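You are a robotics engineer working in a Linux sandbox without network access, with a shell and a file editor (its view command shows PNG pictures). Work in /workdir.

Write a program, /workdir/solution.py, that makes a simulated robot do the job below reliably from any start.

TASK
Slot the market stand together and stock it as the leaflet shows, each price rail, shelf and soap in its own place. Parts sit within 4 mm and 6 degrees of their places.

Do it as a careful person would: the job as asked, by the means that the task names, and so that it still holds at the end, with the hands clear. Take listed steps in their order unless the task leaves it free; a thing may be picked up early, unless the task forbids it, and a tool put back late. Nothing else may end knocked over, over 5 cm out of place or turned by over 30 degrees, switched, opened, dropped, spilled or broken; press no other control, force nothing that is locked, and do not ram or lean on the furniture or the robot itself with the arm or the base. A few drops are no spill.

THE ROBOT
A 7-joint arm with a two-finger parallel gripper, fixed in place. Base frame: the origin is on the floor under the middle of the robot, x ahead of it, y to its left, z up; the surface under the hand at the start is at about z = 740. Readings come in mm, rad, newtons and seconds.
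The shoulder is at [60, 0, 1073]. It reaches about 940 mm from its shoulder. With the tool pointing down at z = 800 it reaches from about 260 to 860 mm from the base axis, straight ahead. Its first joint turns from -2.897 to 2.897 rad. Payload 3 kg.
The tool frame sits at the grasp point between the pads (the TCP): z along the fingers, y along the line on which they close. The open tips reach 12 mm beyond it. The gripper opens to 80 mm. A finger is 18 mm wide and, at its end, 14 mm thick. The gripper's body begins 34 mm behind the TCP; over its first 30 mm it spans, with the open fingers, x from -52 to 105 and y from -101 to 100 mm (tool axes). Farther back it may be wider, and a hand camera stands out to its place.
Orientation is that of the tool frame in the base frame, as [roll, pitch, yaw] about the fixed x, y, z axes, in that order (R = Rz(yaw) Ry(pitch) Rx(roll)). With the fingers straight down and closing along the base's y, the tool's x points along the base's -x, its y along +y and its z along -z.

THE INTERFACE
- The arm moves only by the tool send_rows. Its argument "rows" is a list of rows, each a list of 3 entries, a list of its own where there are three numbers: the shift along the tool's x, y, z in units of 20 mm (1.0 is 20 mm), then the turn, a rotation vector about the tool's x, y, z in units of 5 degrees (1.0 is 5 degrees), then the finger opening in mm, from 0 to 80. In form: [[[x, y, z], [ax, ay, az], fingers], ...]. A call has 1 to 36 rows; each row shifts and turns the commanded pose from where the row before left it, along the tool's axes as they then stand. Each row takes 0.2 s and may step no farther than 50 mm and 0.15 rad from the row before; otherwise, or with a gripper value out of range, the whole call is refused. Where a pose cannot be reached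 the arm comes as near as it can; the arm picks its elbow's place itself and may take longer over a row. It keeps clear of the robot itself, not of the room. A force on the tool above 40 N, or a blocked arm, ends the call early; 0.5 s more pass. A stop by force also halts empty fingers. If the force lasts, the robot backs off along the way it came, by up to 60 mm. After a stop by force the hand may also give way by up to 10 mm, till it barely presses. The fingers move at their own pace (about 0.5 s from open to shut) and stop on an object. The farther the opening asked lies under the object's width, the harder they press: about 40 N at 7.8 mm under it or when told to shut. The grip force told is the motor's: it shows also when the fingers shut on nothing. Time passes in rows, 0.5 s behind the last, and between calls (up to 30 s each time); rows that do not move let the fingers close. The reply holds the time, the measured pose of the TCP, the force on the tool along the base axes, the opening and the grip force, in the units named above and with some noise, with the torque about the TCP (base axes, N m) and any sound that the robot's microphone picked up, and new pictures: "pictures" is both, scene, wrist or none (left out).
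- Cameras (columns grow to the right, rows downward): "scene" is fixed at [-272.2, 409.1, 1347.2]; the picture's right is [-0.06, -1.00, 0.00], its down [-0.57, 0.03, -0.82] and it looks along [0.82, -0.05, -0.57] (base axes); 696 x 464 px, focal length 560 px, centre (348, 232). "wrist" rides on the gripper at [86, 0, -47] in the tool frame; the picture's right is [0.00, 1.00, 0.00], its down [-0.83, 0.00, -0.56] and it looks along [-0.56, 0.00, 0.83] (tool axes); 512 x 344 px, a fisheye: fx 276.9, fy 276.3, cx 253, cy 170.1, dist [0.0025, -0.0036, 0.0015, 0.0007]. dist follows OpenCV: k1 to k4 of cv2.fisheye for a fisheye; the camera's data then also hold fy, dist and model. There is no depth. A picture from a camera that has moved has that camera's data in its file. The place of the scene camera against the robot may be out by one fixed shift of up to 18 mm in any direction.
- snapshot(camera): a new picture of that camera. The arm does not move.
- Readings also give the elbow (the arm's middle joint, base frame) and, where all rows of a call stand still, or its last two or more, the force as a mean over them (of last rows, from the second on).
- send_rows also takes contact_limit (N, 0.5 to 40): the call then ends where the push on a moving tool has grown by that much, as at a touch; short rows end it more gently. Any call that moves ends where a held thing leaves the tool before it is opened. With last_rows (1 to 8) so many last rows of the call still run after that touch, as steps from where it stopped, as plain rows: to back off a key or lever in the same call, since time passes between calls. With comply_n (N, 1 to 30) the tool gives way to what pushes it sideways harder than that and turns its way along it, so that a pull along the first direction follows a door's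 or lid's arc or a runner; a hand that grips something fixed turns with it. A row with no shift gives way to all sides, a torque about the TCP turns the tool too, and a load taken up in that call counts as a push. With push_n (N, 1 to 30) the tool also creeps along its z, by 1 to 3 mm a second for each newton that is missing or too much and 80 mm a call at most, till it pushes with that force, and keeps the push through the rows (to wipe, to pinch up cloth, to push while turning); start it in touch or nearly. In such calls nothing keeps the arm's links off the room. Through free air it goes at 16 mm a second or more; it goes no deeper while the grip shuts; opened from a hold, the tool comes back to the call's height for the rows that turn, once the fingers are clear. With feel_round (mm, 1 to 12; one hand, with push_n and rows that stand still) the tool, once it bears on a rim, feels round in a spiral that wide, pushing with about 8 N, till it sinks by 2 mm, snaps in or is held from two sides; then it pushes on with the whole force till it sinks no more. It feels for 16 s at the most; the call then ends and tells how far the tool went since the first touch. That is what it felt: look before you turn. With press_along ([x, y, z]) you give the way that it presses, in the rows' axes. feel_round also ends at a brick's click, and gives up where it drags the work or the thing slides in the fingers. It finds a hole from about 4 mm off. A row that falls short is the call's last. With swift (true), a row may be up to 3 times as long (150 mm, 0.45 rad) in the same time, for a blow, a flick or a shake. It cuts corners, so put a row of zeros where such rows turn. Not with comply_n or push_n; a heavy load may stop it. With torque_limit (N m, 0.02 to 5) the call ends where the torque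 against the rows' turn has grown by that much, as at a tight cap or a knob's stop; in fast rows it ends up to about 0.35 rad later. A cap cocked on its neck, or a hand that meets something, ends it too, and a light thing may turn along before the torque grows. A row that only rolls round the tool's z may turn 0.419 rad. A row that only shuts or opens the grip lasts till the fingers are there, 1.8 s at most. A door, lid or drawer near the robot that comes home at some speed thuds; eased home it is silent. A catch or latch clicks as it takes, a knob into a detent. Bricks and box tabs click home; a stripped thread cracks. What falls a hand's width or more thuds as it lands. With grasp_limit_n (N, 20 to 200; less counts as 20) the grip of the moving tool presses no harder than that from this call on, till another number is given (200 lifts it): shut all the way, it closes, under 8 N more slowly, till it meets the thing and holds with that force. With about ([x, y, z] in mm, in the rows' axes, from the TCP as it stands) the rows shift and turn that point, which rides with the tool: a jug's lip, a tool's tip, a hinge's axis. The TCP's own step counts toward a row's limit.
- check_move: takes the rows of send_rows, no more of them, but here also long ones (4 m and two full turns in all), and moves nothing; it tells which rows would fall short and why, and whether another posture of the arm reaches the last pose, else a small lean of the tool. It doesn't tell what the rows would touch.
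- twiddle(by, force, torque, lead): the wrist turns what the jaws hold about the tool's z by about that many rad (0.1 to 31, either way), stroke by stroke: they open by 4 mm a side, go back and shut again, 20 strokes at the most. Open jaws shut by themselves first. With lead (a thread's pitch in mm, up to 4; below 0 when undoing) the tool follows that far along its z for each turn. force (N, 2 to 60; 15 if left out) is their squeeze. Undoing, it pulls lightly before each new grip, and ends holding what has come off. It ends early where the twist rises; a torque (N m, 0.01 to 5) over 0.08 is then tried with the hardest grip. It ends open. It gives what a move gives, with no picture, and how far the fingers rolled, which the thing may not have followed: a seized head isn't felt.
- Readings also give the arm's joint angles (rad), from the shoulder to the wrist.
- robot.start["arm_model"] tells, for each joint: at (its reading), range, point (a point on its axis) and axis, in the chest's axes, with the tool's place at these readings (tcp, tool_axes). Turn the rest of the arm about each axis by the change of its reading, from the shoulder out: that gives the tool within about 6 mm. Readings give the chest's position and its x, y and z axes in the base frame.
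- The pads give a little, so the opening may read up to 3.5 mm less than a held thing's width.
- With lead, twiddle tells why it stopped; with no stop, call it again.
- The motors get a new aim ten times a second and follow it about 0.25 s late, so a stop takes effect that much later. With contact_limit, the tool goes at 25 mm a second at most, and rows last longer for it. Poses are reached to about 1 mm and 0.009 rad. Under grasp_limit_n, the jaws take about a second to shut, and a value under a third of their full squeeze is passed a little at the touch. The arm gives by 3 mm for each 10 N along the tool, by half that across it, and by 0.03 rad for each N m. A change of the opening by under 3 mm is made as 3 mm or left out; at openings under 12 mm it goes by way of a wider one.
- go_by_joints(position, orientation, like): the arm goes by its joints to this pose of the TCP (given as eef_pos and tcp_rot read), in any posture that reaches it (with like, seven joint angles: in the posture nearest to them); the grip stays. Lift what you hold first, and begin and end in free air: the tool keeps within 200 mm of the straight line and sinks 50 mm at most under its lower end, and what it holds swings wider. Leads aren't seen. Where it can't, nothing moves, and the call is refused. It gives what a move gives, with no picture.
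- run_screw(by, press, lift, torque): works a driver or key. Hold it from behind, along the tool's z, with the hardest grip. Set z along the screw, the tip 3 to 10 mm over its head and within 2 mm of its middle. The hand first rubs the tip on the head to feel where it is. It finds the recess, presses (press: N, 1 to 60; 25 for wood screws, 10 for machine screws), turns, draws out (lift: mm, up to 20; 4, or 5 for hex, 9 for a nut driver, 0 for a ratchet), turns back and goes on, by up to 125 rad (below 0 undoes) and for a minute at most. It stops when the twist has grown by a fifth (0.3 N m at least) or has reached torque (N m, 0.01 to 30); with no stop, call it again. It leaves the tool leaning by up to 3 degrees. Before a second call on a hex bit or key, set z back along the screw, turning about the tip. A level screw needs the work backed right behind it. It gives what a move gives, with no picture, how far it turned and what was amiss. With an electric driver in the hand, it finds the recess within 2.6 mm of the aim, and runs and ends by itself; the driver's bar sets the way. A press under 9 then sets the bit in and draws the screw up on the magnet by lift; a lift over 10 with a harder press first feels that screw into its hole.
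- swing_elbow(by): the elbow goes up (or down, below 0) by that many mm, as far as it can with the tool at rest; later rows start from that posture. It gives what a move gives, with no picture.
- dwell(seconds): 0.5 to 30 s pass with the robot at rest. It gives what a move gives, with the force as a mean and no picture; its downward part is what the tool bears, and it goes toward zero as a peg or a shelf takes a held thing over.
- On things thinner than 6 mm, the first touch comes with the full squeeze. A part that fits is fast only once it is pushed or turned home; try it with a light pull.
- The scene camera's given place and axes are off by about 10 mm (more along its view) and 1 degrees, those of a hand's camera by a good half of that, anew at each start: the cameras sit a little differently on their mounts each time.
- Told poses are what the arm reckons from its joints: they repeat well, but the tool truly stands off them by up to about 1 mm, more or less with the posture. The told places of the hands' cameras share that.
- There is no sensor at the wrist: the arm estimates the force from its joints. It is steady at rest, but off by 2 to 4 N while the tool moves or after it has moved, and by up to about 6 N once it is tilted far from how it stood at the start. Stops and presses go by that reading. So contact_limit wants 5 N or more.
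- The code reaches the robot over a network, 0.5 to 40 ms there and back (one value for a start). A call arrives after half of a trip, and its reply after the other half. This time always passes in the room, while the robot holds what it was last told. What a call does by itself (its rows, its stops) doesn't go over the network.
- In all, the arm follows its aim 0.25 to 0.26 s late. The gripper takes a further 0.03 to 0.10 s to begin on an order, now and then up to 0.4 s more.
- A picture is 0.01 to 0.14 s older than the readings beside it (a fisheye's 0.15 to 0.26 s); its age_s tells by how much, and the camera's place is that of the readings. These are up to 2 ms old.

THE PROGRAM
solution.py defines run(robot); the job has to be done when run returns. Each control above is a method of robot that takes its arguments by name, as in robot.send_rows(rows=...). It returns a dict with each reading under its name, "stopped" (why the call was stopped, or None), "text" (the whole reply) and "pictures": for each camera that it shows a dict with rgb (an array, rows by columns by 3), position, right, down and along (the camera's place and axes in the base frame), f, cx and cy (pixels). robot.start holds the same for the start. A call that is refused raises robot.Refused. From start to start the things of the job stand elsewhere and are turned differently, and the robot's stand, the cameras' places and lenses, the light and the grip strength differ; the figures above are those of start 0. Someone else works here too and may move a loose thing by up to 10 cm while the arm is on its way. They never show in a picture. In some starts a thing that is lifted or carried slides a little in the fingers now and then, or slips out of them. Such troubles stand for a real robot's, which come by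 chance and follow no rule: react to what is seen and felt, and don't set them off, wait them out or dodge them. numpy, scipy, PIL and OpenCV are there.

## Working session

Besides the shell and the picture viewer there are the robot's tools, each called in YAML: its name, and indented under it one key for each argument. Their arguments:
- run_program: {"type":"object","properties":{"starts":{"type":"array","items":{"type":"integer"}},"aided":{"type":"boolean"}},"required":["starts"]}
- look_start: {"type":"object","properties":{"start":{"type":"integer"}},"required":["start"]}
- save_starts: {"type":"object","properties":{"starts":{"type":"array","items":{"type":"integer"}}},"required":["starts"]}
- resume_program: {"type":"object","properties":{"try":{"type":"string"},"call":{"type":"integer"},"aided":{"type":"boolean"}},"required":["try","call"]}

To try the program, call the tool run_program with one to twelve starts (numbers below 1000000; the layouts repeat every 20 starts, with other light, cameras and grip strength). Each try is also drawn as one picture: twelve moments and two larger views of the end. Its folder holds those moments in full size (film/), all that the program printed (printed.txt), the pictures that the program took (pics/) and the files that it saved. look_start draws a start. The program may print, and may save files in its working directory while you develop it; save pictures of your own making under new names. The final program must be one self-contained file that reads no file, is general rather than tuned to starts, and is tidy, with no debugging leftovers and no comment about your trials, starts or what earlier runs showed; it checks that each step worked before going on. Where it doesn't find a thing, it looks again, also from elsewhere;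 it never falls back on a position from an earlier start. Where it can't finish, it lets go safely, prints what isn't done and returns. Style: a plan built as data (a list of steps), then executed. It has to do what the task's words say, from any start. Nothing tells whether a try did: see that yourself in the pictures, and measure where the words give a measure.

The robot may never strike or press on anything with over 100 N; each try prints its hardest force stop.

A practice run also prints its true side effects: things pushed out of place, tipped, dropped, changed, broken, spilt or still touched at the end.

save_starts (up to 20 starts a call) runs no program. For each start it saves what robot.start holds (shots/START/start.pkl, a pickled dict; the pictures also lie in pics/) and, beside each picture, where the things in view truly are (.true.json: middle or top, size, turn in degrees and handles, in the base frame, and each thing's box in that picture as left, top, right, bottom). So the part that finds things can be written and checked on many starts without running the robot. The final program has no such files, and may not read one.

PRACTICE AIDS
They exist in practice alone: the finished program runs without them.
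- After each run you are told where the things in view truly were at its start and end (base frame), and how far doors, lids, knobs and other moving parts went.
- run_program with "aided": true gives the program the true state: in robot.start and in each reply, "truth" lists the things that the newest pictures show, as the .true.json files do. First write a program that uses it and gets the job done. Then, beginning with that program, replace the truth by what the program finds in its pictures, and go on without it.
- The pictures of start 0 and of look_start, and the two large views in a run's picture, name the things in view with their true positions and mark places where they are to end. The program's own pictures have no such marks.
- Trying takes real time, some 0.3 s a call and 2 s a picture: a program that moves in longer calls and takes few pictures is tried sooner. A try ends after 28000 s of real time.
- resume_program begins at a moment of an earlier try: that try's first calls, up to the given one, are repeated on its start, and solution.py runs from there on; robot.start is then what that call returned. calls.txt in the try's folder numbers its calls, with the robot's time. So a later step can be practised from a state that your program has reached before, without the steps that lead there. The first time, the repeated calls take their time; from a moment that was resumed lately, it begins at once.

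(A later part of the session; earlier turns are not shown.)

```bash
cd /workdir; sed -n 222,335p src/b_shapes.py
```

```text
    for radius, z in ((20.0, 42.6), (18.8, 43.8)):
        edges = prism(circle(0, 19.8), 2, 2.3, 43.2, smooth=True)
        edges[edges[:, 2, 2] > 0.5, 0] = level(np.roll(circle(0, radius, 112), -1, 0)[::2], z)
        variants.append(Shape(box, edges, colour="lilac"))
    inside = np.vstack([level(circle(0, r, 12), z) for r, z in ((18, 5), (18, 24), (18, 43), (8, 43))])
    wick = np.array([[(0, 0, z), *level(circle(0, 3, 6), z)] for z in range(46, 51)])
    return Shape(box, variants[0].edges, [("lilac", inside, 1.2), ("lilac", level(circle(0, 26, 16), 43), -0.3)],
                 True, "lilac", tuple(variants), marks=wick)


def disc(radius, z):
    """The edge round a flat patch of colour that faces up."""
    edges = prism(circle(0, radius), 2, 0, z, smooth=True)
    edges = edges[edges[:, 2, 2] > 0.5]
    edges[:, 3], edges[:, 4:] = UP, 6 * edges[:, 3:4]
    return edges


def tin_shape():
    """Its metal mirrors what is round it; so the label shows, or the lid in a glare, and at times the body."""
    box, label, body = [(-18, -18, 0), (18, 18, 22.5)], disc(16.05, 22.7), prism(circle(0, 17.6), 2, 0.8, 21, smooth=True)
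    inside = np.vstack([level(circle(0, r, 14), 22) for r in (14, 11, 6)])
    variants = (Shape(box, label, colour="label"), Shape(box, disc(17.7, 21.6), colour="label"),
                Shape(box, np.vstack([label, body[body[:, 2, 2] < 0.5]])))
    return Shape(box, label, [("label", inside, 1.2), ("label", level(circle(0, 23, 16), 22), -1.0)],
                 True, "label", variants, marks=inside[:, None] + UP / 2)


def blot_shape():
    """Anything of a tin's size on the bare table."""
    paint = [("known", np.vstack([level(circle(0, r, 8), 16) for r in (5, 11)]), -1.0), ("known", level(circle(0, 36, 16), 8), 1.0)]
    return Shape([(-18, -18, 0), (18, 18, 22)], np.zeros((0, 6, 3)), paint, True)


def leaflet_shape():
    """The board, about the middle of its view from above, which lies in the x-y plane."""
    rim = oblong(0, 0, 244 * PLAN_SCALE, 200 * PLAN_SCALE)
    ring = np.vstack([np.linspace(a, b, 8) for a, b in zip(rim, np.roll(rim, 1, 0))])
    edges = prism(rim, 2, -1, 0)
    edges = edges[edges[:, 2, 2] > 0.5]
    edges[:, 3], edges[:, 4:] = UP, 6 * edges[:, 3:4]
    dots = PLAN_SCALE * np.array([(x, y + TAB_AT, 0) for x in (-54, -48, 48, 54) for y in RISERS])
    paint = [("ink", level(0.9 * ring, 0), 0.4), ("paper", level(1.14 * ring, 0), 0.4), ("ware", dots, 0.4)]
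    return Shape([(-315, -50, -8), (113, 300, -0.5)], edges, paint)


def block(width, depth, height):
    return Shape([(-width / 2, -depth / 2, 0), (width / 2, depth / 2, height)],
                 prism(oblong(0, 0, width, depth), 2, 0, height))


def edges_at(edges, T):
    return edges @ T[:3, :3].T + np.outer(np.eye(6)[0], T[:3, 3])


def joined(pieces):
    """One shape from pairs of a shape and its pose, all square to each other."""
    boxes, edges, paint = [], [], []
    for shape, T in pieces:
        boxes.append(np.sort(apply(T, shape.boxes), axis=1))
        edges.append(edges_at(shape.edges, T))
        paint += [(colour, apply(T, points), weight / len(pieces)) for colour, points, weight in shape.paint]
    return Shape(np.vstack(boxes), np.vstack(edges), paint)


def panel_pair_shape():
    """Both panels, as they stand in their rack."""
    shape = joined([(panel_shape(), pose(x, 0, RACK_FLOOR)) for x in (-PANEL_PITCH / 2, PANEL_PITCH / 2)])
    rack = [lattice((x, -94, 20), (x, 94, 20), 16) for x in (-38, 38)] + [lattice((-16, -94, 20), (16, -60, 20), 12)]
    shape.paint.append(("grey", np.vstack(rack), 0.6))
    return shape


SOAPS = ("green", "pink", "blue")
RAIL_COLOUR = {"tin": "yellow", "soap": "teal", "candle": "purple"}
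SHAPES = {
    "base": base_shape(),
    "panel": panel_shape(),
    "sign": plate_shape("rose", SIGN_HEIGHT, SIGN_NOTCH, arch=20.0),
    "candle": candle_shape(),
    "tin": tin_shape(),
    "blot": blot_shape(),
    "leaflet": leaflet_shape(),
    "panel pair": panel_pair_shape(),
    **{f"{ware} rail": plate_shape(colour, RAIL_HEIGHT, RAIL_HEIGHT / 2) for ware, colour in RAIL_COLOUR.items()},
    **{f"{ware} shelf": shelf_shape(ware) for ware in POCKETS},
    **{f"{colour} soap": soap_shape(colour) for colour in SOAPS},
}


@cache
def hand_shape(opening):
    """The gripper in the tool frame: body, cameras, wrist and fingers."""
    boxes = [[(-22, -101, -60), (22, 101, -34)], [(-32, -103, -125), (32, 103, -60)],
             [(-55, -48, -125), (-22, 48, -52)], [(68, -17, -75), (106, 17, -33)],
             [(32, -10, -125), (90, 10, -75)], [(-65, -65, -300), (65, 65, -125)]]
    for side in (-1, 1):
        for inner, outer, half, z0, z1 in ((0, 14, 9, -8, 12), (5, 20, 10, -15, -8), (8, 27, 11, -34, -15)):
            y0, y1 = sorted((side * (opening / 2 + inner), side * (opening / 2 + outer)))
            boxes.append([(-half, y0, z0), (half, y1, z1)])
    return Shape(boxes, np.zeros((0, 6, 3)))


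@dataclass(eq=False)
class Thing:
    kind: str
    shape: Shape
    T: np.ndarray
    seat: np.ndarray = None       # its pose in the base's frame, once it has been put there
    level: bool = True            # whether its height and tilt are known from what it rests on

    @property
    def family(self):
        return self.kind.split()[-1]
```

```bash
cd /workdir; cat src/d_search.py src/e_arm.py
```

```text
# ---------------------------------------------------------------- finding things by their colours

# Log of red / green, log of blue / green and log brightness, each against the table's; their spreads.
COLOURS = {
    "table": ((0.00, 0.00, -0.15), (0.05, 0.04, 0.35)),
    "walnut": ((0.50, -0.40, -0.60), (0.05, 0.06, 0.22)),
    "dark": ((0.55, -0.50, -1.60), (0.20, 0.20, 0.30)),
    "birch": ((0.40, -0.46, -0.20), (0.04, 0.05, 0.27)),
    "grey": ((0.25, -0.18, -0.60), (0.05, 0.05, 0.30)),
    "paper": ((0.22, -0.21, 0.30), (0.05, 0.05, 0.25)),
    "yellow": ((0.38, -1.20, -0.08), (0.07, 0.25, 0.30)),
    "teal": ((-0.50, -0.15, -0.45), (0.13, 0.05, 0.30)),
    "purple": ((0.52, 0.41, -0.35), (0.07, 0.06, 0.25)),
    "rose": ((0.40, -0.15, 0.00), (0.05, 0.04, 0.28)),
    "lilac": ((0.41, 0.16, 0.05), (0.05, 0.05, 0.30)),
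    "green": ((-0.30, -0.58, -0.55), (0.14, 0.14, 0.35)),
    "pink": ((0.65, 0.07, -0.05), (0.08, 0.05, 0.30)),
    "blue": ((-0.32, 0.27, -0.40), (0.10, 0.05, 0.35)),
}


def tints(rgb):
    logs = np.log(rgb + 6.0)
    return np.stack([logs[..., 0] - logs[..., 1], logs[..., 2] - logs[..., 1], logs.mean(-1)], -1)


def bluish(rgb):
    tint = tints(rgb)
    return (tint[..., 1] - tint[..., 0] > 0.09) & (tint[..., 0] < -0.03)


def table_tint(views):
    pixels = np.vstack([view.smooth.reshape(-1, 3) for view in views])
    return np.median(tints(pixels[bluish(pixels)]), 0) if bluish(pixels).any() else np.zeros(3)


def classify(view, table):
    """Give the view, for each colour, a picture of how surely each pixel has it, from 0 to 255."""
    tint = (tints(view.smooth) - table).astype(np.float32)
    like = {name: np.exp(-0.5 * (((tint - np.float32(mean)) / np.float32(spread)) ** 2).sum(-1))
            for name, (mean, spread) in COLOURS.items()}
    total = sum(like.values()) + 0.004
    classes = {name: value / total for name, value in like.items()}
    glare = (view.smooth[..., 0] > 235) & (view.smooth[..., 1] > 205)
    classes["label"] = np.maximum(classes["yellow"], 0.7 * glare)
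    classes["paper"] = np.maximum(classes["paper"], glare)
    classes["ink"] = classes["walnut"] + classes["dark"]
    classes["ware"] = sum(classes[name] for name in ("yellow", "lilac", *SOAPS))
    view.classes = {name: (255 * np.minimum(value, 1) + 0.5).astype(np.uint8) for name, value in classes.items()}
    view.free = ~view.hand_mask(2.0)


def sample(view, colour, points):
    """How surely the points have the colour in a view, and which of them it shows."""
    pixels = view.project(points)
    shown = view.inside(pixels, 0)
    column, row = np.moveaxis(np.round(pixels * shown[..., None]).astype(int), -1, 0)
    shown &= view.free[row, column]
    return view.classes[colour][row, column] * shown / 255, shown


def likeness(views, paint, poses):
    """For each pose, how well the views bear out a shape's paint; about 1 at best."""
    score = np.zeros(len(poses))
    for colour, points, weight in paint:
        points = points[::1 + len(points) // 90]
        world = apply_each(poses, points)
        hits, shown = np.sum([np.sum(sample(view, colour, world), -1) for view in views], 0)
        score += weight * hits / (shown + 0.15 * len(points))
    return score


def turned_to(rest, spots):
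    """Poses for rows of x, y and yaw, of a thing whose height and tilt are those of `rest`."""
    poses = np.tile(np.eye(4), (len(spots), 1, 1))
    poses[:, :3, :3] = Rotation.from_euler("z", spots[:, 2:], degrees=True).as_matrix()
    poses[:, :2, 3] = spots[:, :2]
    return poses @ rest


def score_map(views, shape, rest, low, high, cell=4.0):
    """The best rough score of a thing at rest at each spot of a box, and the x, y and yaw that give it."""
    pad = int(max(np.linalg.norm(points, axis=1).max() for _, points, _ in shape.paint) / cell) + 2
    xs, ys = (np.arange(a - pad * cell, b + (pad + 1) * cell, cell) for a, b in zip(low, high))
    grid = np.stack(np.meshgrid(xs, ys, indexing="ij"), -1)
    width, depth = len(xs) - 2 * pad, len(ys) - 2 * pad
    layers, probes = {}, []
    for colour, points, weight in shape.paint:
        points = apply(rest, points[::1 + len(points) // 70])
        for x, y, z in points:
            key = colour, round(z / 5) * 5
            if key not in layers:
                flat = level(grid.reshape(-1, 2), z)
                hits, shown = np.sum([sample(view, colour, flat) for view in views], 0)
                layers[key] = (hits / (shown + 0.15)).astype(np.float32).reshape(grid.shape[:2])
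            probes.append((layers[key], np.float32(weight / len(points)), complex(x, y) / cell))
    best, best_yaw = np.full((width, depth), -9.0), np.zeros((width, depth))
    for yaw in [0.0] if shape.round else np.arange(-180, 180, 450 / min(shape.radius, 120)):
        total, turn = np.zeros((width, depth), np.float32), np.exp(1j * np.radians(yaw))
        for layer, weight, point in probes:
            i, j = pad + round((turn * point).real), pad + round((turn * point).imag)
            total += weight * layer[i:i + width, j:j + depth]
        best_yaw[total > best] = yaw
        best = np.maximum(best, total)
    spots = np.dstack([grid[pad:-pad, pad:-pad], best_yaw])
    return best.ravel(), spots.reshape(-1, 3)


def search(views, shape, rest, low, high, allowed, keep=6):
    """The likeliest poses of a thing at rest, best first; `allowed` picks among rows of x, y."""
    scores, spots = score_map(views, shape, rest, low, high)
    chosen = allowed(spots[:, :2]) & (scores > 0.1)
    spots, found = spots[chosen][np.argsort(-scores[chosen])], []
    random = np.random.default_rng(0)
    while len(spots) and len(found) < keep:
        best = spots[0]
        spots = spots[np.linalg.norm((spots - best)[:, :2], axis=1) > 25]
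        for spread in (4, 3, 2, 1):
            steps = random.normal(size=(60, 3)) * [spread, spread, spread * 50 / shape.radius * (not shape.round)]
            near = best + np.vstack([np.zeros(3), steps * random.integers(0, 2, steps.shape)])
            scores = likeness(views, shape.paint, turned_to(rest, near))
            best = near[scores.argmax()]
        found.append((float(scores.max()), turned_to(rest, best[None])[0]))
    return sorted(found, key=lambda entry: -entry[0])


def unexplained(view, things):
    """The view, with the colours of known things faded where these show; they and the table are "known"."""
    view = copy.copy(view)
    view.classes = dict(view.classes, known=view.classes["table"])
    for thing in things:
        mask = np.zeros(view.rgb.shape[:2], np.float32)
        for low, high in thing.shape.boxes:
            pixels = view.project(apply(thing.T, box_skin(low - 2, high + 2, 40)))
            cv2.fillConvexPoly(mask, cv2.convexHull(pixels.astype(np.int32)), 0.65)
        for colour in (*COLOURS, "label") if thing.kind == "leaflet" else {colour for colour, *_ in thing.shape.paint}:
            view.classes[colour] = (view.classes[colour] * (1 - mask)).astype(np.uint8)
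        view.classes["known"] = np.where(mask > 0, np.uint8(255), view.classes["known"])
    return view


def colour_cloud(views, colours, floor, random):
    """Points above the floor that have one of the colours in every view that shows them."""
    clouds, scores = [], []
    for view, colour in itertools.product(views, colours):
        pixels = np.argwhere(view.classes[colour] * view.free > 127)[:, ::-1]
        pixels = random.permutation(np.repeat(pixels, 8, 0))[:6000]
        clouds.append(view.on_level(pixels, floor + random.exponential(45, (len(pixels), 1))))
        hits, shown = np.sum([sample(other, colour, clouds[-1]) for other in views], 0)
        scores.append(hits / (shown + 0.5))
    return np.vstack(clouds)[np.concatenate(scores) > 0.42]


def search_freely(views, shape, floor, allowed, keep=6):
    """The likeliest poses of a thing that may lie anyhow, best first."""
    random, centre, paint = np.random.default_rng(0), pose(*shape.middle), shape.paint
    if shape.colour in COLOURS:
        paint = [(shape.colour, shape.edges[:, 0] - 1.2 * shape.edges[:, 2:4].sum(1), 1.0)]
    cloud = colour_cloud(views, [colour for colour, _, weight in paint if weight > 0], floor, random)
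    cloud = cloud[allowed(cloud[:, :2])]
    if not len(cloud):
        return []
    corners = lattice(shape.low, shape.high, 999)

    def score(frames):
        sunk = floor - apply_each(frames @ inv(centre), corners)[..., 2].min(1)
        return likeness(views, paint, frames @ inv(centre)) - 0.02 * (sunk - 3).clip(min=0)

    frames = twist(np.c_[random.choice(cloud, 6000), np.zeros((6000, 2)), random.uniform(-np.pi, np.pi, 6000)])
    frames = frames @ random.choice(QUARTER_TURNS, 6000)
    scores = score(frames)
    for count, spread in ((400, 14), (200, 10), (120, 7), (80, 5), (60, 3), (60, 2)):
        frames, scores = (each[np.argsort(-scores)[:count]] for each in (frames, scores))
        for _ in range(20):
            steps = random.normal(size=(count, 6)) * (random.random((count, 6)) < 0.5) * spread
            tried = frames @ twist(steps / np.r_[1, 1, 1, np.linalg.norm(shape.high - shape.low) / 2 * np.ones(3)])
            new = score(tried)
            frames[new > scores], scores = tried[new > scores], np.maximum(new, scores)
    found = []
    for frame in frames[np.argsort(-scores)]:
        if all(gap(frame, other) > 15 or abs(frame[:3, :3].T @ other[:3, :3]).max(1).min() < 0.97 for other in found):
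            found.append(frame)
    return [frame @ inv(centre) for frame in found[:keep]]


def flips(shape, T):
    """The pose T, and the other ways round in which the shape fills about the same room."""
    size, found = shape.high - shape.low, {}
    for turn in QUARTER_TURNS:
        if abs(abs(turn[:3, :3] @ size) - size).max() < 8:
            key = (*turn[:3, 2], *abs(turn[:3, 0]) * (not shape.round), *turn[:3, 1] * (size[0] < 10))
            found.setdefault(key, T @ turned_about(shape.middle, turn))
    return list(found.values())


def right_end_up(views, shape, T):
    """The pose T or its turn end for end, whichever has the shape's marks where the views show some."""
    def marked(view, T):
        points = apply(T, shape.marks)
        if shape.colour == "label":
            signs = sample(view, "yellow", points[:, 0])[0] + (sample(view, "label", points[:, 0])[0] - 0.7) / 2
        else:
            colours = view.colours(view.project(points))
            signs = np.linalg.norm(colours[:, 0] - np.median(colours[:, 1:], 1), axis=-1)
        return signs[~view.hidden(points[:, 0], shape, T, -0.5)].sum()

    if shape.marks is None:
        return T
    return max((T, T @ turned_about(shape.middle, pose(roll=180))), key=lambda T: sum(marked(v, T) for v in views))


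def squared(shape, T, z):
    """The pose near T in which the shape rests squarely at the height z."""
    middle = apply(T, shape.middle)
    if shape.round:
        T = T @ pose(yaw=np.degrees(np.arctan2(T[2, 1], T[2, 0])))
    turn = max(QUARTER_TURNS, key=lambda turn: (T @ turn)[2, 2])
    return pose(*middle[:2]) @ shape.laid(upright(T @ turn, 0) @ inv(turn), z)


# ---------------------------------------------------------------- the arm

SHOULDER = np.array([60.0, 0.0, 1073.0])
DOWN = pose(pitch=180)
CAMERA_AT, CAMERA_DIP = np.array([86.0, 0.0, -47.0]), 55.8
FINGER_TIP, UPPER_ARM, FOREARM = 12.0, 327.0, 393.0
FOREARM_SHAPE = Shape([(-52, -52, -52), (52, 52, 330)], np.zeros((0, 6, 3)))


def hand_pose(point, heading, lean=0.0):
    """The tool at a point, its camera facing along `heading`, its body leaning to the camera's side."""
    return pose(*point, yaw=heading, pitch=-lean) @ DOWN


def lean_of(tool):
    return float(np.degrees(np.arccos(max(-1.0, min(1.0, -tool[2, 2])))))


def bearing_of(point):
    return float(np.degrees(np.arctan2(point[1] - SHOULDER[1], point[0] - SHOULDER[0])))


def toward_robot(T, step=90):
    """A thing's pose, turned by steps until its y axis points most nearly away from the robot."""
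    return T @ pose(yaw=step * np.round(wrap(bearing_of(T[:3, 3]) - 90 - yaw_of(T)) / step))


def wrist_of(T):
    """For a tool pose, the middle of the wrist and the wrist's turn."""
    x, y, _ = (SHOULDER - T[:3, 3]) @ T[:3, :3]
    turn = np.arctan2(y, x)
    return apply(T, (88 * np.cos(turn), 88 * np.sin(turn), -207)), np.degrees(turn)


def forearm_slope(wrist):
    """How steeply the forearm rises from the wrist to the elbow, in degrees."""
    stretch = np.linalg.norm(wrist - SHOULDER)
    bend = np.arccos(np.clip((stretch ** 2 + FOREARM ** 2 - UPPER_ARM ** 2) / (2 * stretch * FOREARM), -1, 1))
    return np.degrees(bend + np.arcsin((SHOULDER[2] - wrist[2]) / stretch))


def forearm_pose(T):
    wrist = wrist_of(T)[0]
    return pose(*wrist, bearing_of(wrist), forearm_slope(wrist) - 90)


def reach_margin(T):
    """How far a tool pose lies within the arm's reach and its wrist's turn and bend, in mm or degrees."""
    wrist, turn = wrist_of(T)
    stretch = np.linalg.norm(wrist - SHOULDER)
    outward = np.degrees(np.arctan2(T[:2, 2] @ unit((wrist - SHOULDER)[:2]), -T[2, 2]))
    bend = 78 - forearm_slope(wrist) - outward
    return float(min(715 - stretch, stretch - 235, 152 - abs(wrap(turn - 45)), 2 * (bend + 24)))


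def to_polar(T):
    """Radius, bearing and height, the heading against the bearing, pitch and roll."""
    roll, pitch, yaw = Rotation.from_matrix((T @ DOWN)[:3, :3]).as_euler("xyz", degrees=True)
    bearing = bearing_of(T[:3, 3])
    radius = np.linalg.norm((T[:3, 3] - SHOULDER)[:2])
    return np.array([radius, bearing, T[2, 3], wrap(yaw - bearing - 45) + 45, pitch, roll])


def from_polar(radius, bearing, z, spin, pitch, roll):
    return pose(*SHOULDER[:2], 0, bearing) @ pose(radius, 0, z, spin, pitch, roll) @ DOWN


def within_reach(polar):
    """The same polar pose, drawn in or pushed out for as far as that helps the arm to reach it."""
    def margin(polar):
        return min(3.0, reach_margin(from_polar(*polar)))

    for step in np.outer((-8, 8), np.eye(6)[0]) if margin(polar) < 3 else ():
        while margin(polar + step) > margin(polar) + 0.8:
            polar = polar + step
    return polar


def polar_steps(a, b, step=30.0):
    """Polar poses from one to another, with both ends."""
    change = abs(b - a)
    length = np.linalg.norm([change[0], np.radians(change[1]) * max(a[0], b[0]), change[2]])
    turn = np.linalg.norm([abs(b[1] + b[3] - a[1] - a[3]), change[4], change[5]])
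    return np.linspace(a, b, int(max(length / step, turn / (step / 5))) + 2)


def nearest_reached(T):
    return from_polar(*within_reach(to_polar(T)))


class Trouble(Exception):
    """Something didn't go as planned."""


class Arm:
    def __init__(self, robot):
        self.robot, self.reading, self.opening = robot, robot.start, 80.0
        self.least_opening = -np.inf      # below this the fingers have lost what they held

    @property
    def tool(self):
        return pose(*self.reading["eef_pos"], *np.degrees(self.reading["tcp_rot"])[::-1])

    @property
    def empty(self):
        return self.reading["opening"] < self.least_opening

    def follow(self, poses, pause=0, **limits):
        """Pass through the poses; False if something stopped the arm."""
        poses = [self.tool, *(T for ends in zip([self.tool, *poses], poses) for T in strides(*ends, 45, 8))]
        steps = [untwist(inv(a) @ b) for a, b in zip(poses, poses[1:])] + [np.zeros(6)] * pause
        rows = [[(s[:3] / 20).tolist(), (np.degrees(s[3:]) / 5).tolist(), float(self.opening)] for s in steps]
        for first in range(0, len(rows), 36):
            try:
                self.reading = self.robot.send_rows(rows=rows[first:first + 36], pictures="none", **limits)
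            except self.robot.Refused as refusal:
                raise Trouble(f"a move was refused: {refusal}") from refusal
            if self.empty:
                raise Trouble("it has slipped out of the fingers")
            if self.reading["stopped"]:
                return False
        if rows and "push_n" not in limits and gap(self.tool, poses[-1]) > 12:
            raise Trouble("the arm fell short")
        return True

    @property
    def twisted(self):
        """Whether the elbow or the wrist has wandered to one side."""
        return max(abs(self.reading["joint angles"][2]), abs(self.reading["joint angles"][4]) / 1.5) > 0.7

    def untwist_at(self, goal):
        """Go to a pose in free air with the elbow up and the wrist straight."""
        like = [float(np.radians(bearing_of(goal[:3, 3]))), 0.0, 0.0, 2.1, 0.0, 1.0, 0.0]
        angles = Rotation.from_matrix(goal[:3, :3]).as_euler("xyz")
        with suppress(self.robot.Refused):
            self.reading = self.robot.go_by_joints(position=goal[:3, 3].tolist(), orientation=angles.tolist(), like=like)

    def line(self, goal, step=25.0, pause=1, **limits):
        return self.follow(strides(self.tool, goal, step, 6), pause, **limits)

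    def settle(self, goal):
        """Go to a pose nearby and take up what the joints leave over; False if something is in the way."""
        for _ in range(4):
            if gap(self.tool, goal) < 0.25 and turn_between(self.tool, goal) < 0.1:
                break
            if not self.line(goal, 5.0, contact_limit=12.0):
                return False
        return True

    def feel(self, goal, step=2.0, force=8.0):
        """Go slowly until something is touched; True if nothing was."""
        return self.line(goal, step, 0, contact_limit=force)

    def feel_round(self):
        """Press down gently and circle until what is held sinks in."""
        self.follow([], 3, push_n=12, feel_round=4, press_along=(-UP @ self.tool[:3, :3]).tolist())

    def rise(self, height, step=12.0):
        return self.line(nearest_reached(raised(self.tool, height)), step)

    def back_off(self, distance):
        return self.line(nearest_reached(backed(self.tool, distance)), 12.0)

    def grip(self, opening, force=200.0):
        """Move the fingers; gives the opening that they reach."""
        self.opening, self.least_opening = opening, -np.inf
        self.follow([], 1, grasp_limit_n=force)
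        self.follow([], 3)
        return self.reading["opening"]
```

```bash
cd /workdir; cat src/f_bench.py src/g_grips.py
```

```text
# ---------------------------------------------------------------- the table and what stands on it

TABLE = 740.0
REST_HEIGHT = {"panel": RACK_FLOOR, "rail": RACK_FLOOR, "sign": RACK_FLOOR, "shelf": 14.0, "leaflet": 45.0}
LEAST_SCORE = {"base": 1.0, "shelf": 0.7, "rail": 0.55, "sign": 0.55}
KIT = ["panel pair", "sign", *(f"{ware} rail" for ware in POCKETS), "candle shelf", "soap shelf", "tin shelf",
       *(f"{colour} soap" for colour in SOAPS), *["candle"] * 2, *["tin"] * 3]
RESTING = spread_of(4, 4, 0.3, 0.1, 0.1, 4)
LEANING = spread_of(4, 4, 3, 3, 3, 4)
ASTRAY = spread_of(14, 14, 0, 0, 0, 4)
GOODS_TOP = 46.0
RACKS = {"pair": block(90, 200, 20), "rail": block(240, 30, 12), "sign": block(240, 30, 12), "shelf": block(124, 80, 13)}


class Bench:
    """What is known of the table, and the looks and moves that rest on that."""

    def __init__(self, robot):
        self.robot, self.arm = robot, Arm(robot)
        self.mount, self.scene_mount, self.table = np.zeros(6), np.zeros(6), TABLE
        self.tint = self.outline = self.base = self.panel_rack = None
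        self.things, self.missing = [], list(KIT)
        self.slots = []                               # emptied ones of the racks, each with its x along it
        self.aim, self.shunned = None, []             # the tool pose now aimed at, and those that brought trouble
        self.close_views = {}                         # of the thing that has just been found again
        self.held = self.hold = self.grasp = None     # the thing in the hand, its pose in the tool frame, the grip

    def besides(self, *these):
        return [thing for thing in self.things if thing not in these and thing is not self.held]

    def on_table(self, spots, margin=-25.0):
        return (spots @ self.outline.equations[:, :2].T + self.outline.equations[:, 2]).max(-1) < -margin

    def room(self, shape, T, *but, floor=0.0):
        """The room between a shape at T and the table or anything on it."""
        return min(shape.lowest(T) - self.table - floor, clearance(shape, T, self.besides(*but)))

    def arm_room(self, tool, opening, *but, floor=0.0):
        return min(self.room(hand_shape(round(opening)), tool, *but, floor=floor),
                   clearance(FOREARM_SHAPE, forearm_pose(tool), self.besides(*but)))

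    def hand_room(self, tool, floor=0.0):
        """The room round the arm and what it holds, with the tool at that pose."""
        room = self.arm_room(tool, self.arm.reading["opening"], floor=floor)
        return min(room, self.room(self.held.shape, tool @ self.hold, floor=floor)) if self.held else room

    def clear_height(self, polar, need, floor):
        """The least height, from that of a polar pose up, at which the hand has the room that it needs."""
        heights = polar[2] + np.arange(0, 330, 10)
        return next((z for z in heights
                     if self.hand_room(from_polar(*within_reach(np.r_[polar[:2], z, polar[3:]])), floor) >= need), heights[-1])

    def travel(self, goal):
        """Go to a tool pose round the robot, as low as keeps clear of everything, also of moved goods."""
        a, b = to_polar(self.arm.tool), to_polar(goal)
        way = polar_steps(np.r_[a[:2], b[2], a[3:]], b)
        way[:, 2] = min(a[2], b[2]) if self.held else np.linspace(a[2], b[2], len(way))
        ramp, floor = 6 * np.arange(len(way)) - 1, GOODS_TOP * (gap(self.arm.tool, goal) > 90)
        needs = np.minimum(self.hand_room(self.arm.tool) + ramp, self.hand_room(goal) + ramp[::-1]).clip(max=18)
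        z = np.array([a[2], *(self.clear_height(polar, need, floor) for polar, need in zip(way[1:-1], needs[1:])), b[2]])
        z = np.minimum(np.maximum.accumulate(z), np.maximum.accumulate(z[::-1])[::-1])
        way[:, 2] = maximum_filter1d(z, 3)
        corners = [a, *map(within_reach, [way[0], *way, way[-1]]), b]
        path = [from_polar(*within_reach(polar)) for ends in zip(corners, corners[1:]) for polar in polar_steps(*ends, 33)[1:]]
        if not self.arm.follow([*path[:-1], goal, goal]):
            raise Trouble(f"the arm was {self.arm.reading['stopped']}")

    def straighten_arm(self):
        """Bring a wandered elbow back, at a place where this barely moves the hand."""
        if self.arm.twisted:
            goal = from_polar(490, to_polar(self.arm.tool)[1], TABLE + 390, 0, 0, 0)
            with suppress(Trouble):
                self.travel(goal)
            self.arm.untwist_at(goal)

    def scene(self, shot=None):
        view = View(shot or self.robot.snapshot(camera="scene")["pictures"]["scene"], self.scene_mount, self.arm.tool)
        classify(view, table_tint([view]))
        return view

    def picture(self):
        self.arm.follow([], 2)
        shot = self.robot.snapshot(camera="wrist")["pictures"]["wrist"]
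        view = View(shot, self.mount, self.arm.tool, self.arm.reading["opening"])
        if self.tint is not None:
            classify(view, self.tint)
        return view

    def open_view(self):
        if self.arm.opening < 80 and not self.held:
            self.arm.grip(80)
        return self.picture()

    def look_at(self, point, turn=0.0, dip=65.0, distance=280.0):
        """Take a picture of a point, from the robot's side or `turn` degrees round from it."""
        for flatter, farther, share in sorted(itertools.product((0, 10, -10, 20), (0, 50, 110), (1, 0.5, 0)),
                                              key=lambda c: abs(c[0]) * 4 + c[1] - 150 * c[2]):
            heading = bearing_of(point) + turn * share
            T = hand_pose((0, 0, 0), heading, CAMERA_DIP - dip + flatter)
            eye = apply(pose(*point, heading, dip - flatter), (-distance - farther, 0, 0))
            T = shifted(T, eye - apply(T, CAMERA_AT))
            if reach_margin(T) > 0 and self.hand_room(T) > 20:
                self.travel(T)
                break
        return self.open_view()

    def look_down(self, radius, bearing):
        """A picture from high above the table."""
        self.travel(from_polar(*within_reach(np.array([radius, bearing, TABLE + 350, 0, 14, 0]))))
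        return self.open_view()

    def rest(self, kind):
        family = kind.split()[-1]
        return pose(z=self.table + REST_HEIGHT.get(family, 0.0), roll=60.0 if family == "leaflet" else 0.0)

    def candidates(self, kind, views, margin=-25.0):
        corners = self.outline.points[self.outline.vertices]
        rest, low, high = self.rest(kind), corners.min(0) + margin, corners.max(0) - margin
        found = search(views, SHAPES[kind], rest, low, high, lambda spots: self.on_table(spots, margin))
        return [(score, T) for score, T in found if score > LEAST_SCORE.get(kind.split()[-1], 0.4)]

    def spot(self, kind, views):
        """The pose of a thing that is none of the known ones; else None."""
        shape, others, best = SHAPES[kind], self.besides(), (0.0, None)
        solid = [t for t in others if t.family != "rack" or kind.split()[-1] not in REST_HEIGHT]
        for score, T in self.candidates(kind, views):
            racks = self.rack_of(kind, T) if T[2, 3] > self.table + 2 else []
            fit = fit_widely(views, shape, T, RESTING, ASTRAY * (shape.radius > 50), others + racks)
            if fit.share > 0.7 and fit.good and clearance(shape, fit.T, solid) > -2.5 and score + fit.share > best[0]:
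                best = score + fit.share, fit.T
        return best[1]

    def survey(self):
        """Look the table over, calibrate the hand camera and find everything."""
        scene = self.scene(self.robot.start["pictures"]["scene"])
        spots = scene.on_level(np.argwhere(bluish(scene.smooth))[:, ::-1], TABLE) - SHOULDER
        spots = spots[np.linalg.norm(spots[:, :2], axis=1) < 850]
        bearing = np.mean(np.percentile(np.degrees(np.arctan2(spots[:, 1], spots[:, 0])), (1, 99))) if len(spots) else 0
        self.arm.line(raised(self.arm.tool, TABLE + 350 - self.arm.tool[2, 3]))
        views = []
        for turns in ((30, 0, -30), (-60, 60), (90, -90)):
            views += [self.look_down(540, bearing + turn) for turn in turns]
            self.learn_table(views)
            found = [(score * sum(fit.merit for fit in base_fits(views, T, 0) if fit.share > 0.7), T)
                     for score, T in self.candidates("base", views)]
            merit, T = max(found, key=lambda entry: entry[0], default=(0, None))
            if merit > 80:
                break
        else:
            raise Trouble("the base is nowhere to be seen")
        views = self.calibrate_on(T, views)
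        self.learn_table(views)
        self.find_kit(views)
        align(scene, self.things, self.base.middle)
        return views

    def learn_table(self, views):
        self.tint, spots = table_tint(views), []
        for view in views:
            classify(view, self.tint)
            bare = cv2.erode((view.classes["table"] > 204).astype(np.uint8), np.ones((5, 5)))
            spots.append(view.on_level(np.argwhere(bare)[::5, ::-1], self.table)[:, :2])
        spots = np.vstack(spots)
        spots = spots[np.linalg.norm(spots - SHOULDER[:2], axis=1) < 1150]
        if len(spots) < 100:
            raise Trouble("the table is nowhere to be seen")
        self.outline = ConvexHull(spots)

    def calibrate_on(self, T, views):
        """Calibrate the camera on the base, whose height is felt with the fingertips."""
        top = apply(T, (0, 0, 20))
        views = views + [self.look_at(top, *how, 300) for how in ((-75, 66), (0, 50), (85, 66), (0, 72))]
        self.arm.grip(0)
        self.travel(hand_pose(top + 45 * UP, bearing_of(top)))
        if self.arm.feel(raised(self.arm.tool, -70), 1.5, 6.0):
            raise Trouble("the base isn't where it was seen")
        self.table = self.arm.tool[2, 3] - FINGER_TIP - 20
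        self.arm.line(raised(self.arm.tool, 40))
        for stage in range(3):
            fits = base_fits(views, T, stage)
            clear = [(view, fit.T) for view, fit in zip(views, fits) if fit.share > 0.8 and fit.count > 100]
            if len(clear) < 2:
                raise Trouble("the base doesn't show clearly")
            T = calibrate(*zip(*clear), self.table, 0.2)[0]
        self.base = Thing("base", SHAPES["base"], T, np.eye(4))
        self.things.append(self.base)
        return views

    def find_kit(self, views):
        """Find the missing parts in the views, or else from elsewhere."""
        bearing = bearing_of(self.base.middle)
        for radius, turn in [(None, 0), *itertools.product((400, 720), (35, 5, -25))]:
            views = views if radius is None else [self.look_down(radius, bearing + turn)]
            for kind in list(self.missing) if views else []:
                T = self.spot(kind, views)
                if T is not None:
                    self.missing.remove(kind)
                    self.add(kind, T)
            if not self.missing:
                break

    def rack_of(self, kind, T):
        family = kind.split()[-1]
        return [Thing("rack", RACKS[family], upright(T, self.table))] if family in RACKS else []

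    def add(self, kind, T):
        """Note a thing and the rack that it rests in."""
        self.things += self.rack_of(kind, T)
        if kind == "panel pair":
            self.panel_rack = self.things[-1]
            self.things += [Thing("panel", SHAPES["panel"], T @ pose(x, 0, RACK_FLOOR))
                            for x in (-PANEL_PITCH / 2, PANEL_PITCH / 2)]
        else:
            self.things.append(Thing(kind, SHAPES[kind], toward_robot(T, 180)))

    def read_leaflet(self, views):
        """The wares from the lowest tier up, and the soaps from left to right."""
        shape, bearing = SHAPES["leaflet"], bearing_of(self.base.middle)
        leaflet = Thing("leaflet", shape, None)
        for turn in (0, 15, -15, 30, -30):
            readings = []
            for _, T in self.candidates("leaflet", views, margin=-80.0):
                fit = fit_edges(views, shape, T, spread_of(8, 4, 6, 1, 3, 3), about=T @ pose(*shape.middle[:2]))
                readings.append((*read_plan(views, fit.T), fit.T))
            quality, wares, soaps, T = max(readings, key=lambda reading: reading[0], default=(0,) * 4)
            if quality > 0.4:
                leaflet.T = T
                self.things = [*self.besides(leaflet), leaflet]
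            if quality > 0.6:
                return wares, soaps
            ahead = apply(pose(*SHOULDER[:2], self.table + 45, bearing + turn), (880, 0, 0))
            views = [self.look_at(T[:3, 3] if quality > 0.4 else ahead, turn, 48, 280 if quality > 0.4 else 400)]
        raise Trouble("the leaflet can't be read")


def base_fits(views, T, stage):
    """The base as each view alone shows it; each stage of the calibration allows less slack."""
    slack, reaches = ((1.0, (16, 12, 8, 4, 2, 2)), (0.4, (8, 4, 3, 2, 2)), (0.1, (4, 3, 2, 2)))[stage]
    return [fit_edges([view], SHAPES["base"], T, slack * spread_of(15, 15, 15, 2, 2, 3), (), reaches, slack=12.0)
            for view in views]


def read_plan(views, T):
    """The order of the tiers and of the soaps that best fits the leaflet's view from above."""
    @cache
    def shown(colour, x, tier):
        dot = apply(T, level(oblong(x, RISERS[tier] + TAB_AT, 12, 3) * PLAN_SCALE, 0))
        hits, count = np.sum([np.sum(sample(view, colour, dot), -1) for view in views], 0)
        return hits / max(count, 1)

    def quality(wares, soaps):
        dots = {"tin": ["yellow"] * 3, "candle": ["lilac"] * 2, "soap": soaps}
        return min(np.mean([shown(colour, x, tier) for colour, x in zip(dots[ware], POCKETS[ware])])
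                   for tier, ware in enumerate(wares))

    return max((quality(wares, soaps), wares, soaps)
               for wares in itertools.permutations(POCKETS) for soaps in itertools.permutations(SOAPS))


# ---------------------------------------------------------------- the plan and the grips

# How far above its seat a part is clear of it.
ENTRY = {"panel": 15.0, "rail": 34.0, "sign": 36.0, "shelf": 8.0, "candle": 4.0, "soap": 4.0, "tin": 4.0}
GOODS = ("candle", "soap", "tin")
LOOSE = (*GOODS, "sign")              # what can stand on the bare table
MOST_LEAN = 69.5                      # of the hand, in degrees from straight down
SHALLOW = 6.0                         # the cost of a shallow grip


@dataclass(eq=False)
class Step:
    kind: str
    place: str
    seat: np.ndarray                  # in the base's frame
    guides: tuple                     # the parts that form the seat
    thing: Thing = None


def make_plan(wares, soaps):
    """The leaflet's steps, for the wares from the lowest tier up and the soaps from left to right."""
    tiers = {ware: (name, pose(0, y, GROOVE_FLOOR + z))
             for ware, name, y, z in zip(wares, ("lowest", "middle", "top"), RISERS, TREADS)}
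    plan = [Step("panel", f"{side} groove", pose(x, 0, GROOVE_FLOOR), ("base",))
            for side, x in (("left", -GROOVE_X), ("right", GROOVE_X))]
    plan += [Step(f"{ware} rail", f"{name} slots", tier @ pose(0, SLOT_AT, -RAIL_HEIGHT), ("panel",))
             for ware, (name, tier) in tiers.items()]
    plan += [Step(f"{ware} shelf", f"{name} tabs", tier @ pose(0, TAB_AT), ("panel", f"{ware} rail"))
             for ware, (name, tier) in tiers.items()]
    plan += [Step("sign", "posts", pose(0, POST_SLOT_Y, GROOVE_FLOOR + POST_SLOT_FLOOR - SIGN_NOTCH), ("panel",))]
    goods = {"candle": ["candle"] * 2, "soap": [f"{colour} soap" for colour in soaps], "tin": ["tin"] * 3}
    for ware, kinds in goods.items():
        name, tier = tiers[ware]
        plan += [Step(kind, f"pocket {i + 1} of the {name} shelf", tier @ pose(x, TAB_AT, POCKET_FLOOR),
                      (f"{ware} shelf",)) for i, (kind, x) in enumerate(zip(kinds, POCKETS[ware]))]
    return plan


@dataclass(eq=False)
class Grip:
    T: np.ndarray                     # the tool's pose in the part's frame
    width: float
    opening: float                    # before the grip and after it
    cost: float = 0.0
    least: float = 2.5                # the room that the hand needs


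@cache
def usual_grips(kind):
    """Grips from above on a part that is the right way up; the deeper ones hold it better if it slides."""
    family, (width, _, height) = kind.split()[-1], SHAPES[kind].high - SHAPES[kind].low
    if family == "panel":
        grips = [Grip(hand_pose((0, y + TAB_AT, z - 3), 90, lean), 6, 26, (131 - z) / 20 + lean / 20)
                 for y, z in zip(RISERS, TREADS) for lean in (20, 28, 35, 42)]
    elif family == "rail":
        grips = [Grip(hand_pose((x, 0, z), heading), 6, opening, cost)
                 for x, heading in ((-37, 0), (37, 180)) for z, opening, cost in ((24, 14, 0), (29, 18, SHALLOW))]
    elif family == "sign":
        grips = [Grip(hand_pose((side * x, 0, z - depth), 90 + 90 * side, lean), 6, 18, lean / 10 + SHALLOW * (not depth))
                 for side in (-1, 1) for x, z, lean in ((37, 71, 0), (44, 72, 20), (50, 72, 35)) for depth in (14, 0)]
    elif kind == "candle shelf":
        grips = [Grip(hand_pose((x, 0, FINGER_TIP + 2), heading), 50, 62) for x, heading in ((-37, 0), (37, 180))]
    elif family == "shelf":
        y, wall, opening = (-20.9, 8.3, 20) if kind == "tin shelf" else (-18.0, 14.1, 22)
        return [Grip(hand_pose((0, y, POCKET_FLOOR + FINGER_TIP + 1.2), heading), wall, opening) for heading in (0, 180)]
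    else:
        heights = [(20.5, 0)] if family == "tin" else [(height - 16, 0), (height - 6, SHALLOW)]
        grips = [Grip(hand_pose((0, 0, z), 90, lean), width, width + 8, abs(lean - 15) / 10 + cost)
                 for lean in (0, 8, 15, 22) for z, cost in heights]
        if family == "soap":
            grips += [Grip(hand_pose((0, 0, z), 0, lean), 20, 30, 2 + cost) for lean in (0, 15) for z, cost in heights]
    part = [Thing(kind, SHAPES[kind], np.eye(4))]
    return [grip for grip in grips if clearance(hand_shape(max(26, round(grip.width) + 20)), grip.T, part) > 6]


# Where else a part can be pinched: the point, the axis along which the fingers close, the width and the opening.
PINCHES = {
    "panel": [((0, 78, 158), 1, 24, 44), *(((0, y, z), 0, 6, 26) for y, z in ((-13, 85), (39, 125), (78, 165)))],
    "rail": [*(((x, 0, 17), 2, 34, 48) for x in (0, 50)), *(((x, 0, 27), 1, 6, 20) for x in (0, 50, 100))],
    "sign": [((87, 0, 37), 2, 73, 80), *(((x, 0, z), 1, 6, 20) for x, z in ((0, 72), (60, 68), (100, 58)))],
    "shelf": [*(((x, 0, 4.5), 1, 50, 64) for x in (0, 45, 85, 102)), *(((x, 14, 4.5), 2, 8, 30) for x in (30, 85))],
    "soap": [((0, 0, z), axis, width, width + 10) for z in (18, 32) for axis, width in ((0, 40), (1, 20))],
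    "candle": [((0, 0, z), 1, 40, 50) for z in (18, 32)],
    "tin": [((0, 0, z), 1, 36, 46) for z in (12, 20)],
}


@cache
def all_grips(kind):
    """Also the pinches, from each side on which the part may lie and at any lean."""
    shape, grips = SHAPES[kind], list(usual_grips(kind))
    part = [Thing(kind, shape, np.eye(4))]
    for (point, axis, width, opening), side in itertools.product(PINCHES[kind.split()[-1]], QUARTER_TURNS):
        for lean in (-52.5, -45, -30, -15, 0, 15, 22.5, 30, 45) if side[axis, 1] else ():
            tips = apply(hand_pose((0, 0, 0), 0, lean), [(-9, 0, FINGER_TIP), (9, 0, FINGER_TIP)])
            frame = shifted(side, point)
            T = frame @ hand_pose((0, 0, max(0.0, shape.lowest(inv(frame)) + 0.8 - tips[:, 2].min())), 0, lean)
            if shape.round or clearance(hand_shape(opening), T, part) > -1 and clearance(hand_shape(100), T, part) > 2.5:
                lever = np.linalg.norm(point - shape.middle)
                grips.append(Grip(T, width, opening, 8 + abs(lean) / 15 + lever / 20, -0.5))
    return grips


@cache
def turns_of(kind):
    """The turns about its own upright that leave a part looking the same."""
    step = 15 if SHAPES[kind].round else 360 if kind == "panel" else 180
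    return [pose(yaw=turn) for turn in range(0, 360, step)]


def hand_cost(bench, tool, grip, spare, *but):
    """How awkward it is to have a grip with the tool at that pose; infinite if it can't be had."""
    if lean_of(tool) > MOST_LEAN:
        return np.inf
    reach = min(reach_margin(near) for near in (tool, raised(tool, 35), backed(tool, 32)))
    if reach < 0:
        return np.inf
    cost = 15 / (reach + 4) + 20 * max(0.0, tool[2, 2] + 0.7)
    cost += 6 * sum(gap(tool, bad) < 12 and turn_between(tool, bad) < 10 for bad in bench.shunned)
    for near in (tool, raised(tool, 6), backed(tool, 20), raised(backed(tool, 20), 25), raised(tool, 40)):
        room = bench.arm_room(near, grip.opening, *but, floor=-3.0)
        if room < grip.least + spare:
            return np.inf
        cost += 8 / (max(room, 0) + 1)
    return cost


def tipped(shape, T, grip, angle):
    """The pose T tipped onto one of its lower edges, so that the hand leans less."""
    ahead, points = unit((T @ grip.T)[:3, 2] * [1, 1, 0]), apply(T, shape.skin)
    turn = twist(np.r_[0, 0, 0, np.radians(angle) * np.cross(UP, ahead)])
    turned = turned_about(points[(points @ (ahead - UP)).argmax()], turn) @ T
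    return raised(turned, shape.lowest(T) - shape.lowest(turned))


class Place:
    """A pose that a thing has or may be given, and what each grip costs there.

    With `tip`, the thing may also be let go that many degrees short of the pose, to settle into it.
    """

    def __init__(self, bench, thing, T, *ignored, spare=0.0, tip=0.0):
        self.T, self.shape, self.tip = T, thing.shape, tip
        self.poses = [T @ turn for turn in turns_of(thing.kind)]
        self.cost = lambda grip, T: hand_cost(bench, T @ grip.T, grip, spare, thing, *ignored)
        self.way = cache(self.best_way)

    def best_way(self, grip):
        """The least cost, and the one of the thing's like poses that has it."""
        ways = [(self.cost(grip, T), T) for T in self.poses]
        for T in self.poses if self.tip else ():
            if 0 < lean_of(T @ grip.T) - self.tip < MOST_LEAN:
                T = tipped(self.shape, T, grip, self.tip)
                ways.append((self.cost(grip, T) + self.tip / 4, T))
        return min(ways, key=lambda way: way[0])

    def allows(self, grips):
        return any(self.cost(grip, T) < np.inf for grip in grips for T in self.poses)


@dataclass
class Move:
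    cost: float
    grip: Grip
    start: np.ndarray                 # the part's poses: when gripped, when let go and when it has settled
    end: np.ndarray
    rest: np.ndarray


def link(start, end, grips):
    """The best move from one place to another; None if there is none."""
    moves = [Move(grip.cost + start.way(grip)[0] + end.way(grip)[0], grip, start.way(grip)[1], end.way(grip)[1], end.T)
             for grip in grips if start.way(grip)[0] < np.inf]
    return min((move for move in moves if move.cost < np.inf), key=lambda move: move.cost, default=None)


def route(start, spots, grips, leads_on):
    """The first of the fewest moves, from spot to spot, that end on one which leads on; None if there are none."""
    reached = [(start, None)]
    for _ in range(3):
        sources, reached, left = reached, [], []
        for spot in spots:
            first = next((first or move for source, first in sources
                          for move in [link(source, spot, grips)] if move), None)
            if first is None:
                left.append(spot)
            elif leads_on(spot.T):
                return first
            elif sum(np.allclose(other.T[2], spot.T[2], atol=0.1) for other, _ in reached) < 6:
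                reached.append((spot, first))
        spots = left
    return None


def reachable(kind, T, margin):
    return any(min(reach_margin(T @ grip.T), reach_margin(raised(T @ grip.T, 35))) > margin
               for grip in usual_grips(kind))


def hook_poses(tip):
    """Tool poses that lean toward the robot, with the fingers' lowest edge at the origin of `tip`."""
    poses = [hand_pose((0, 0, 0), heading, lean) for heading, lean in ((-90, -20), (-90, -30), (-90, -40), (90, 15))]
    return [tip @ shifted(T, -min(apply(T, [(-9, 0, FINGER_TIP), (9, 0, FINGER_TIP)]), key=lambda p: p[2]))
            for T in poses]
```

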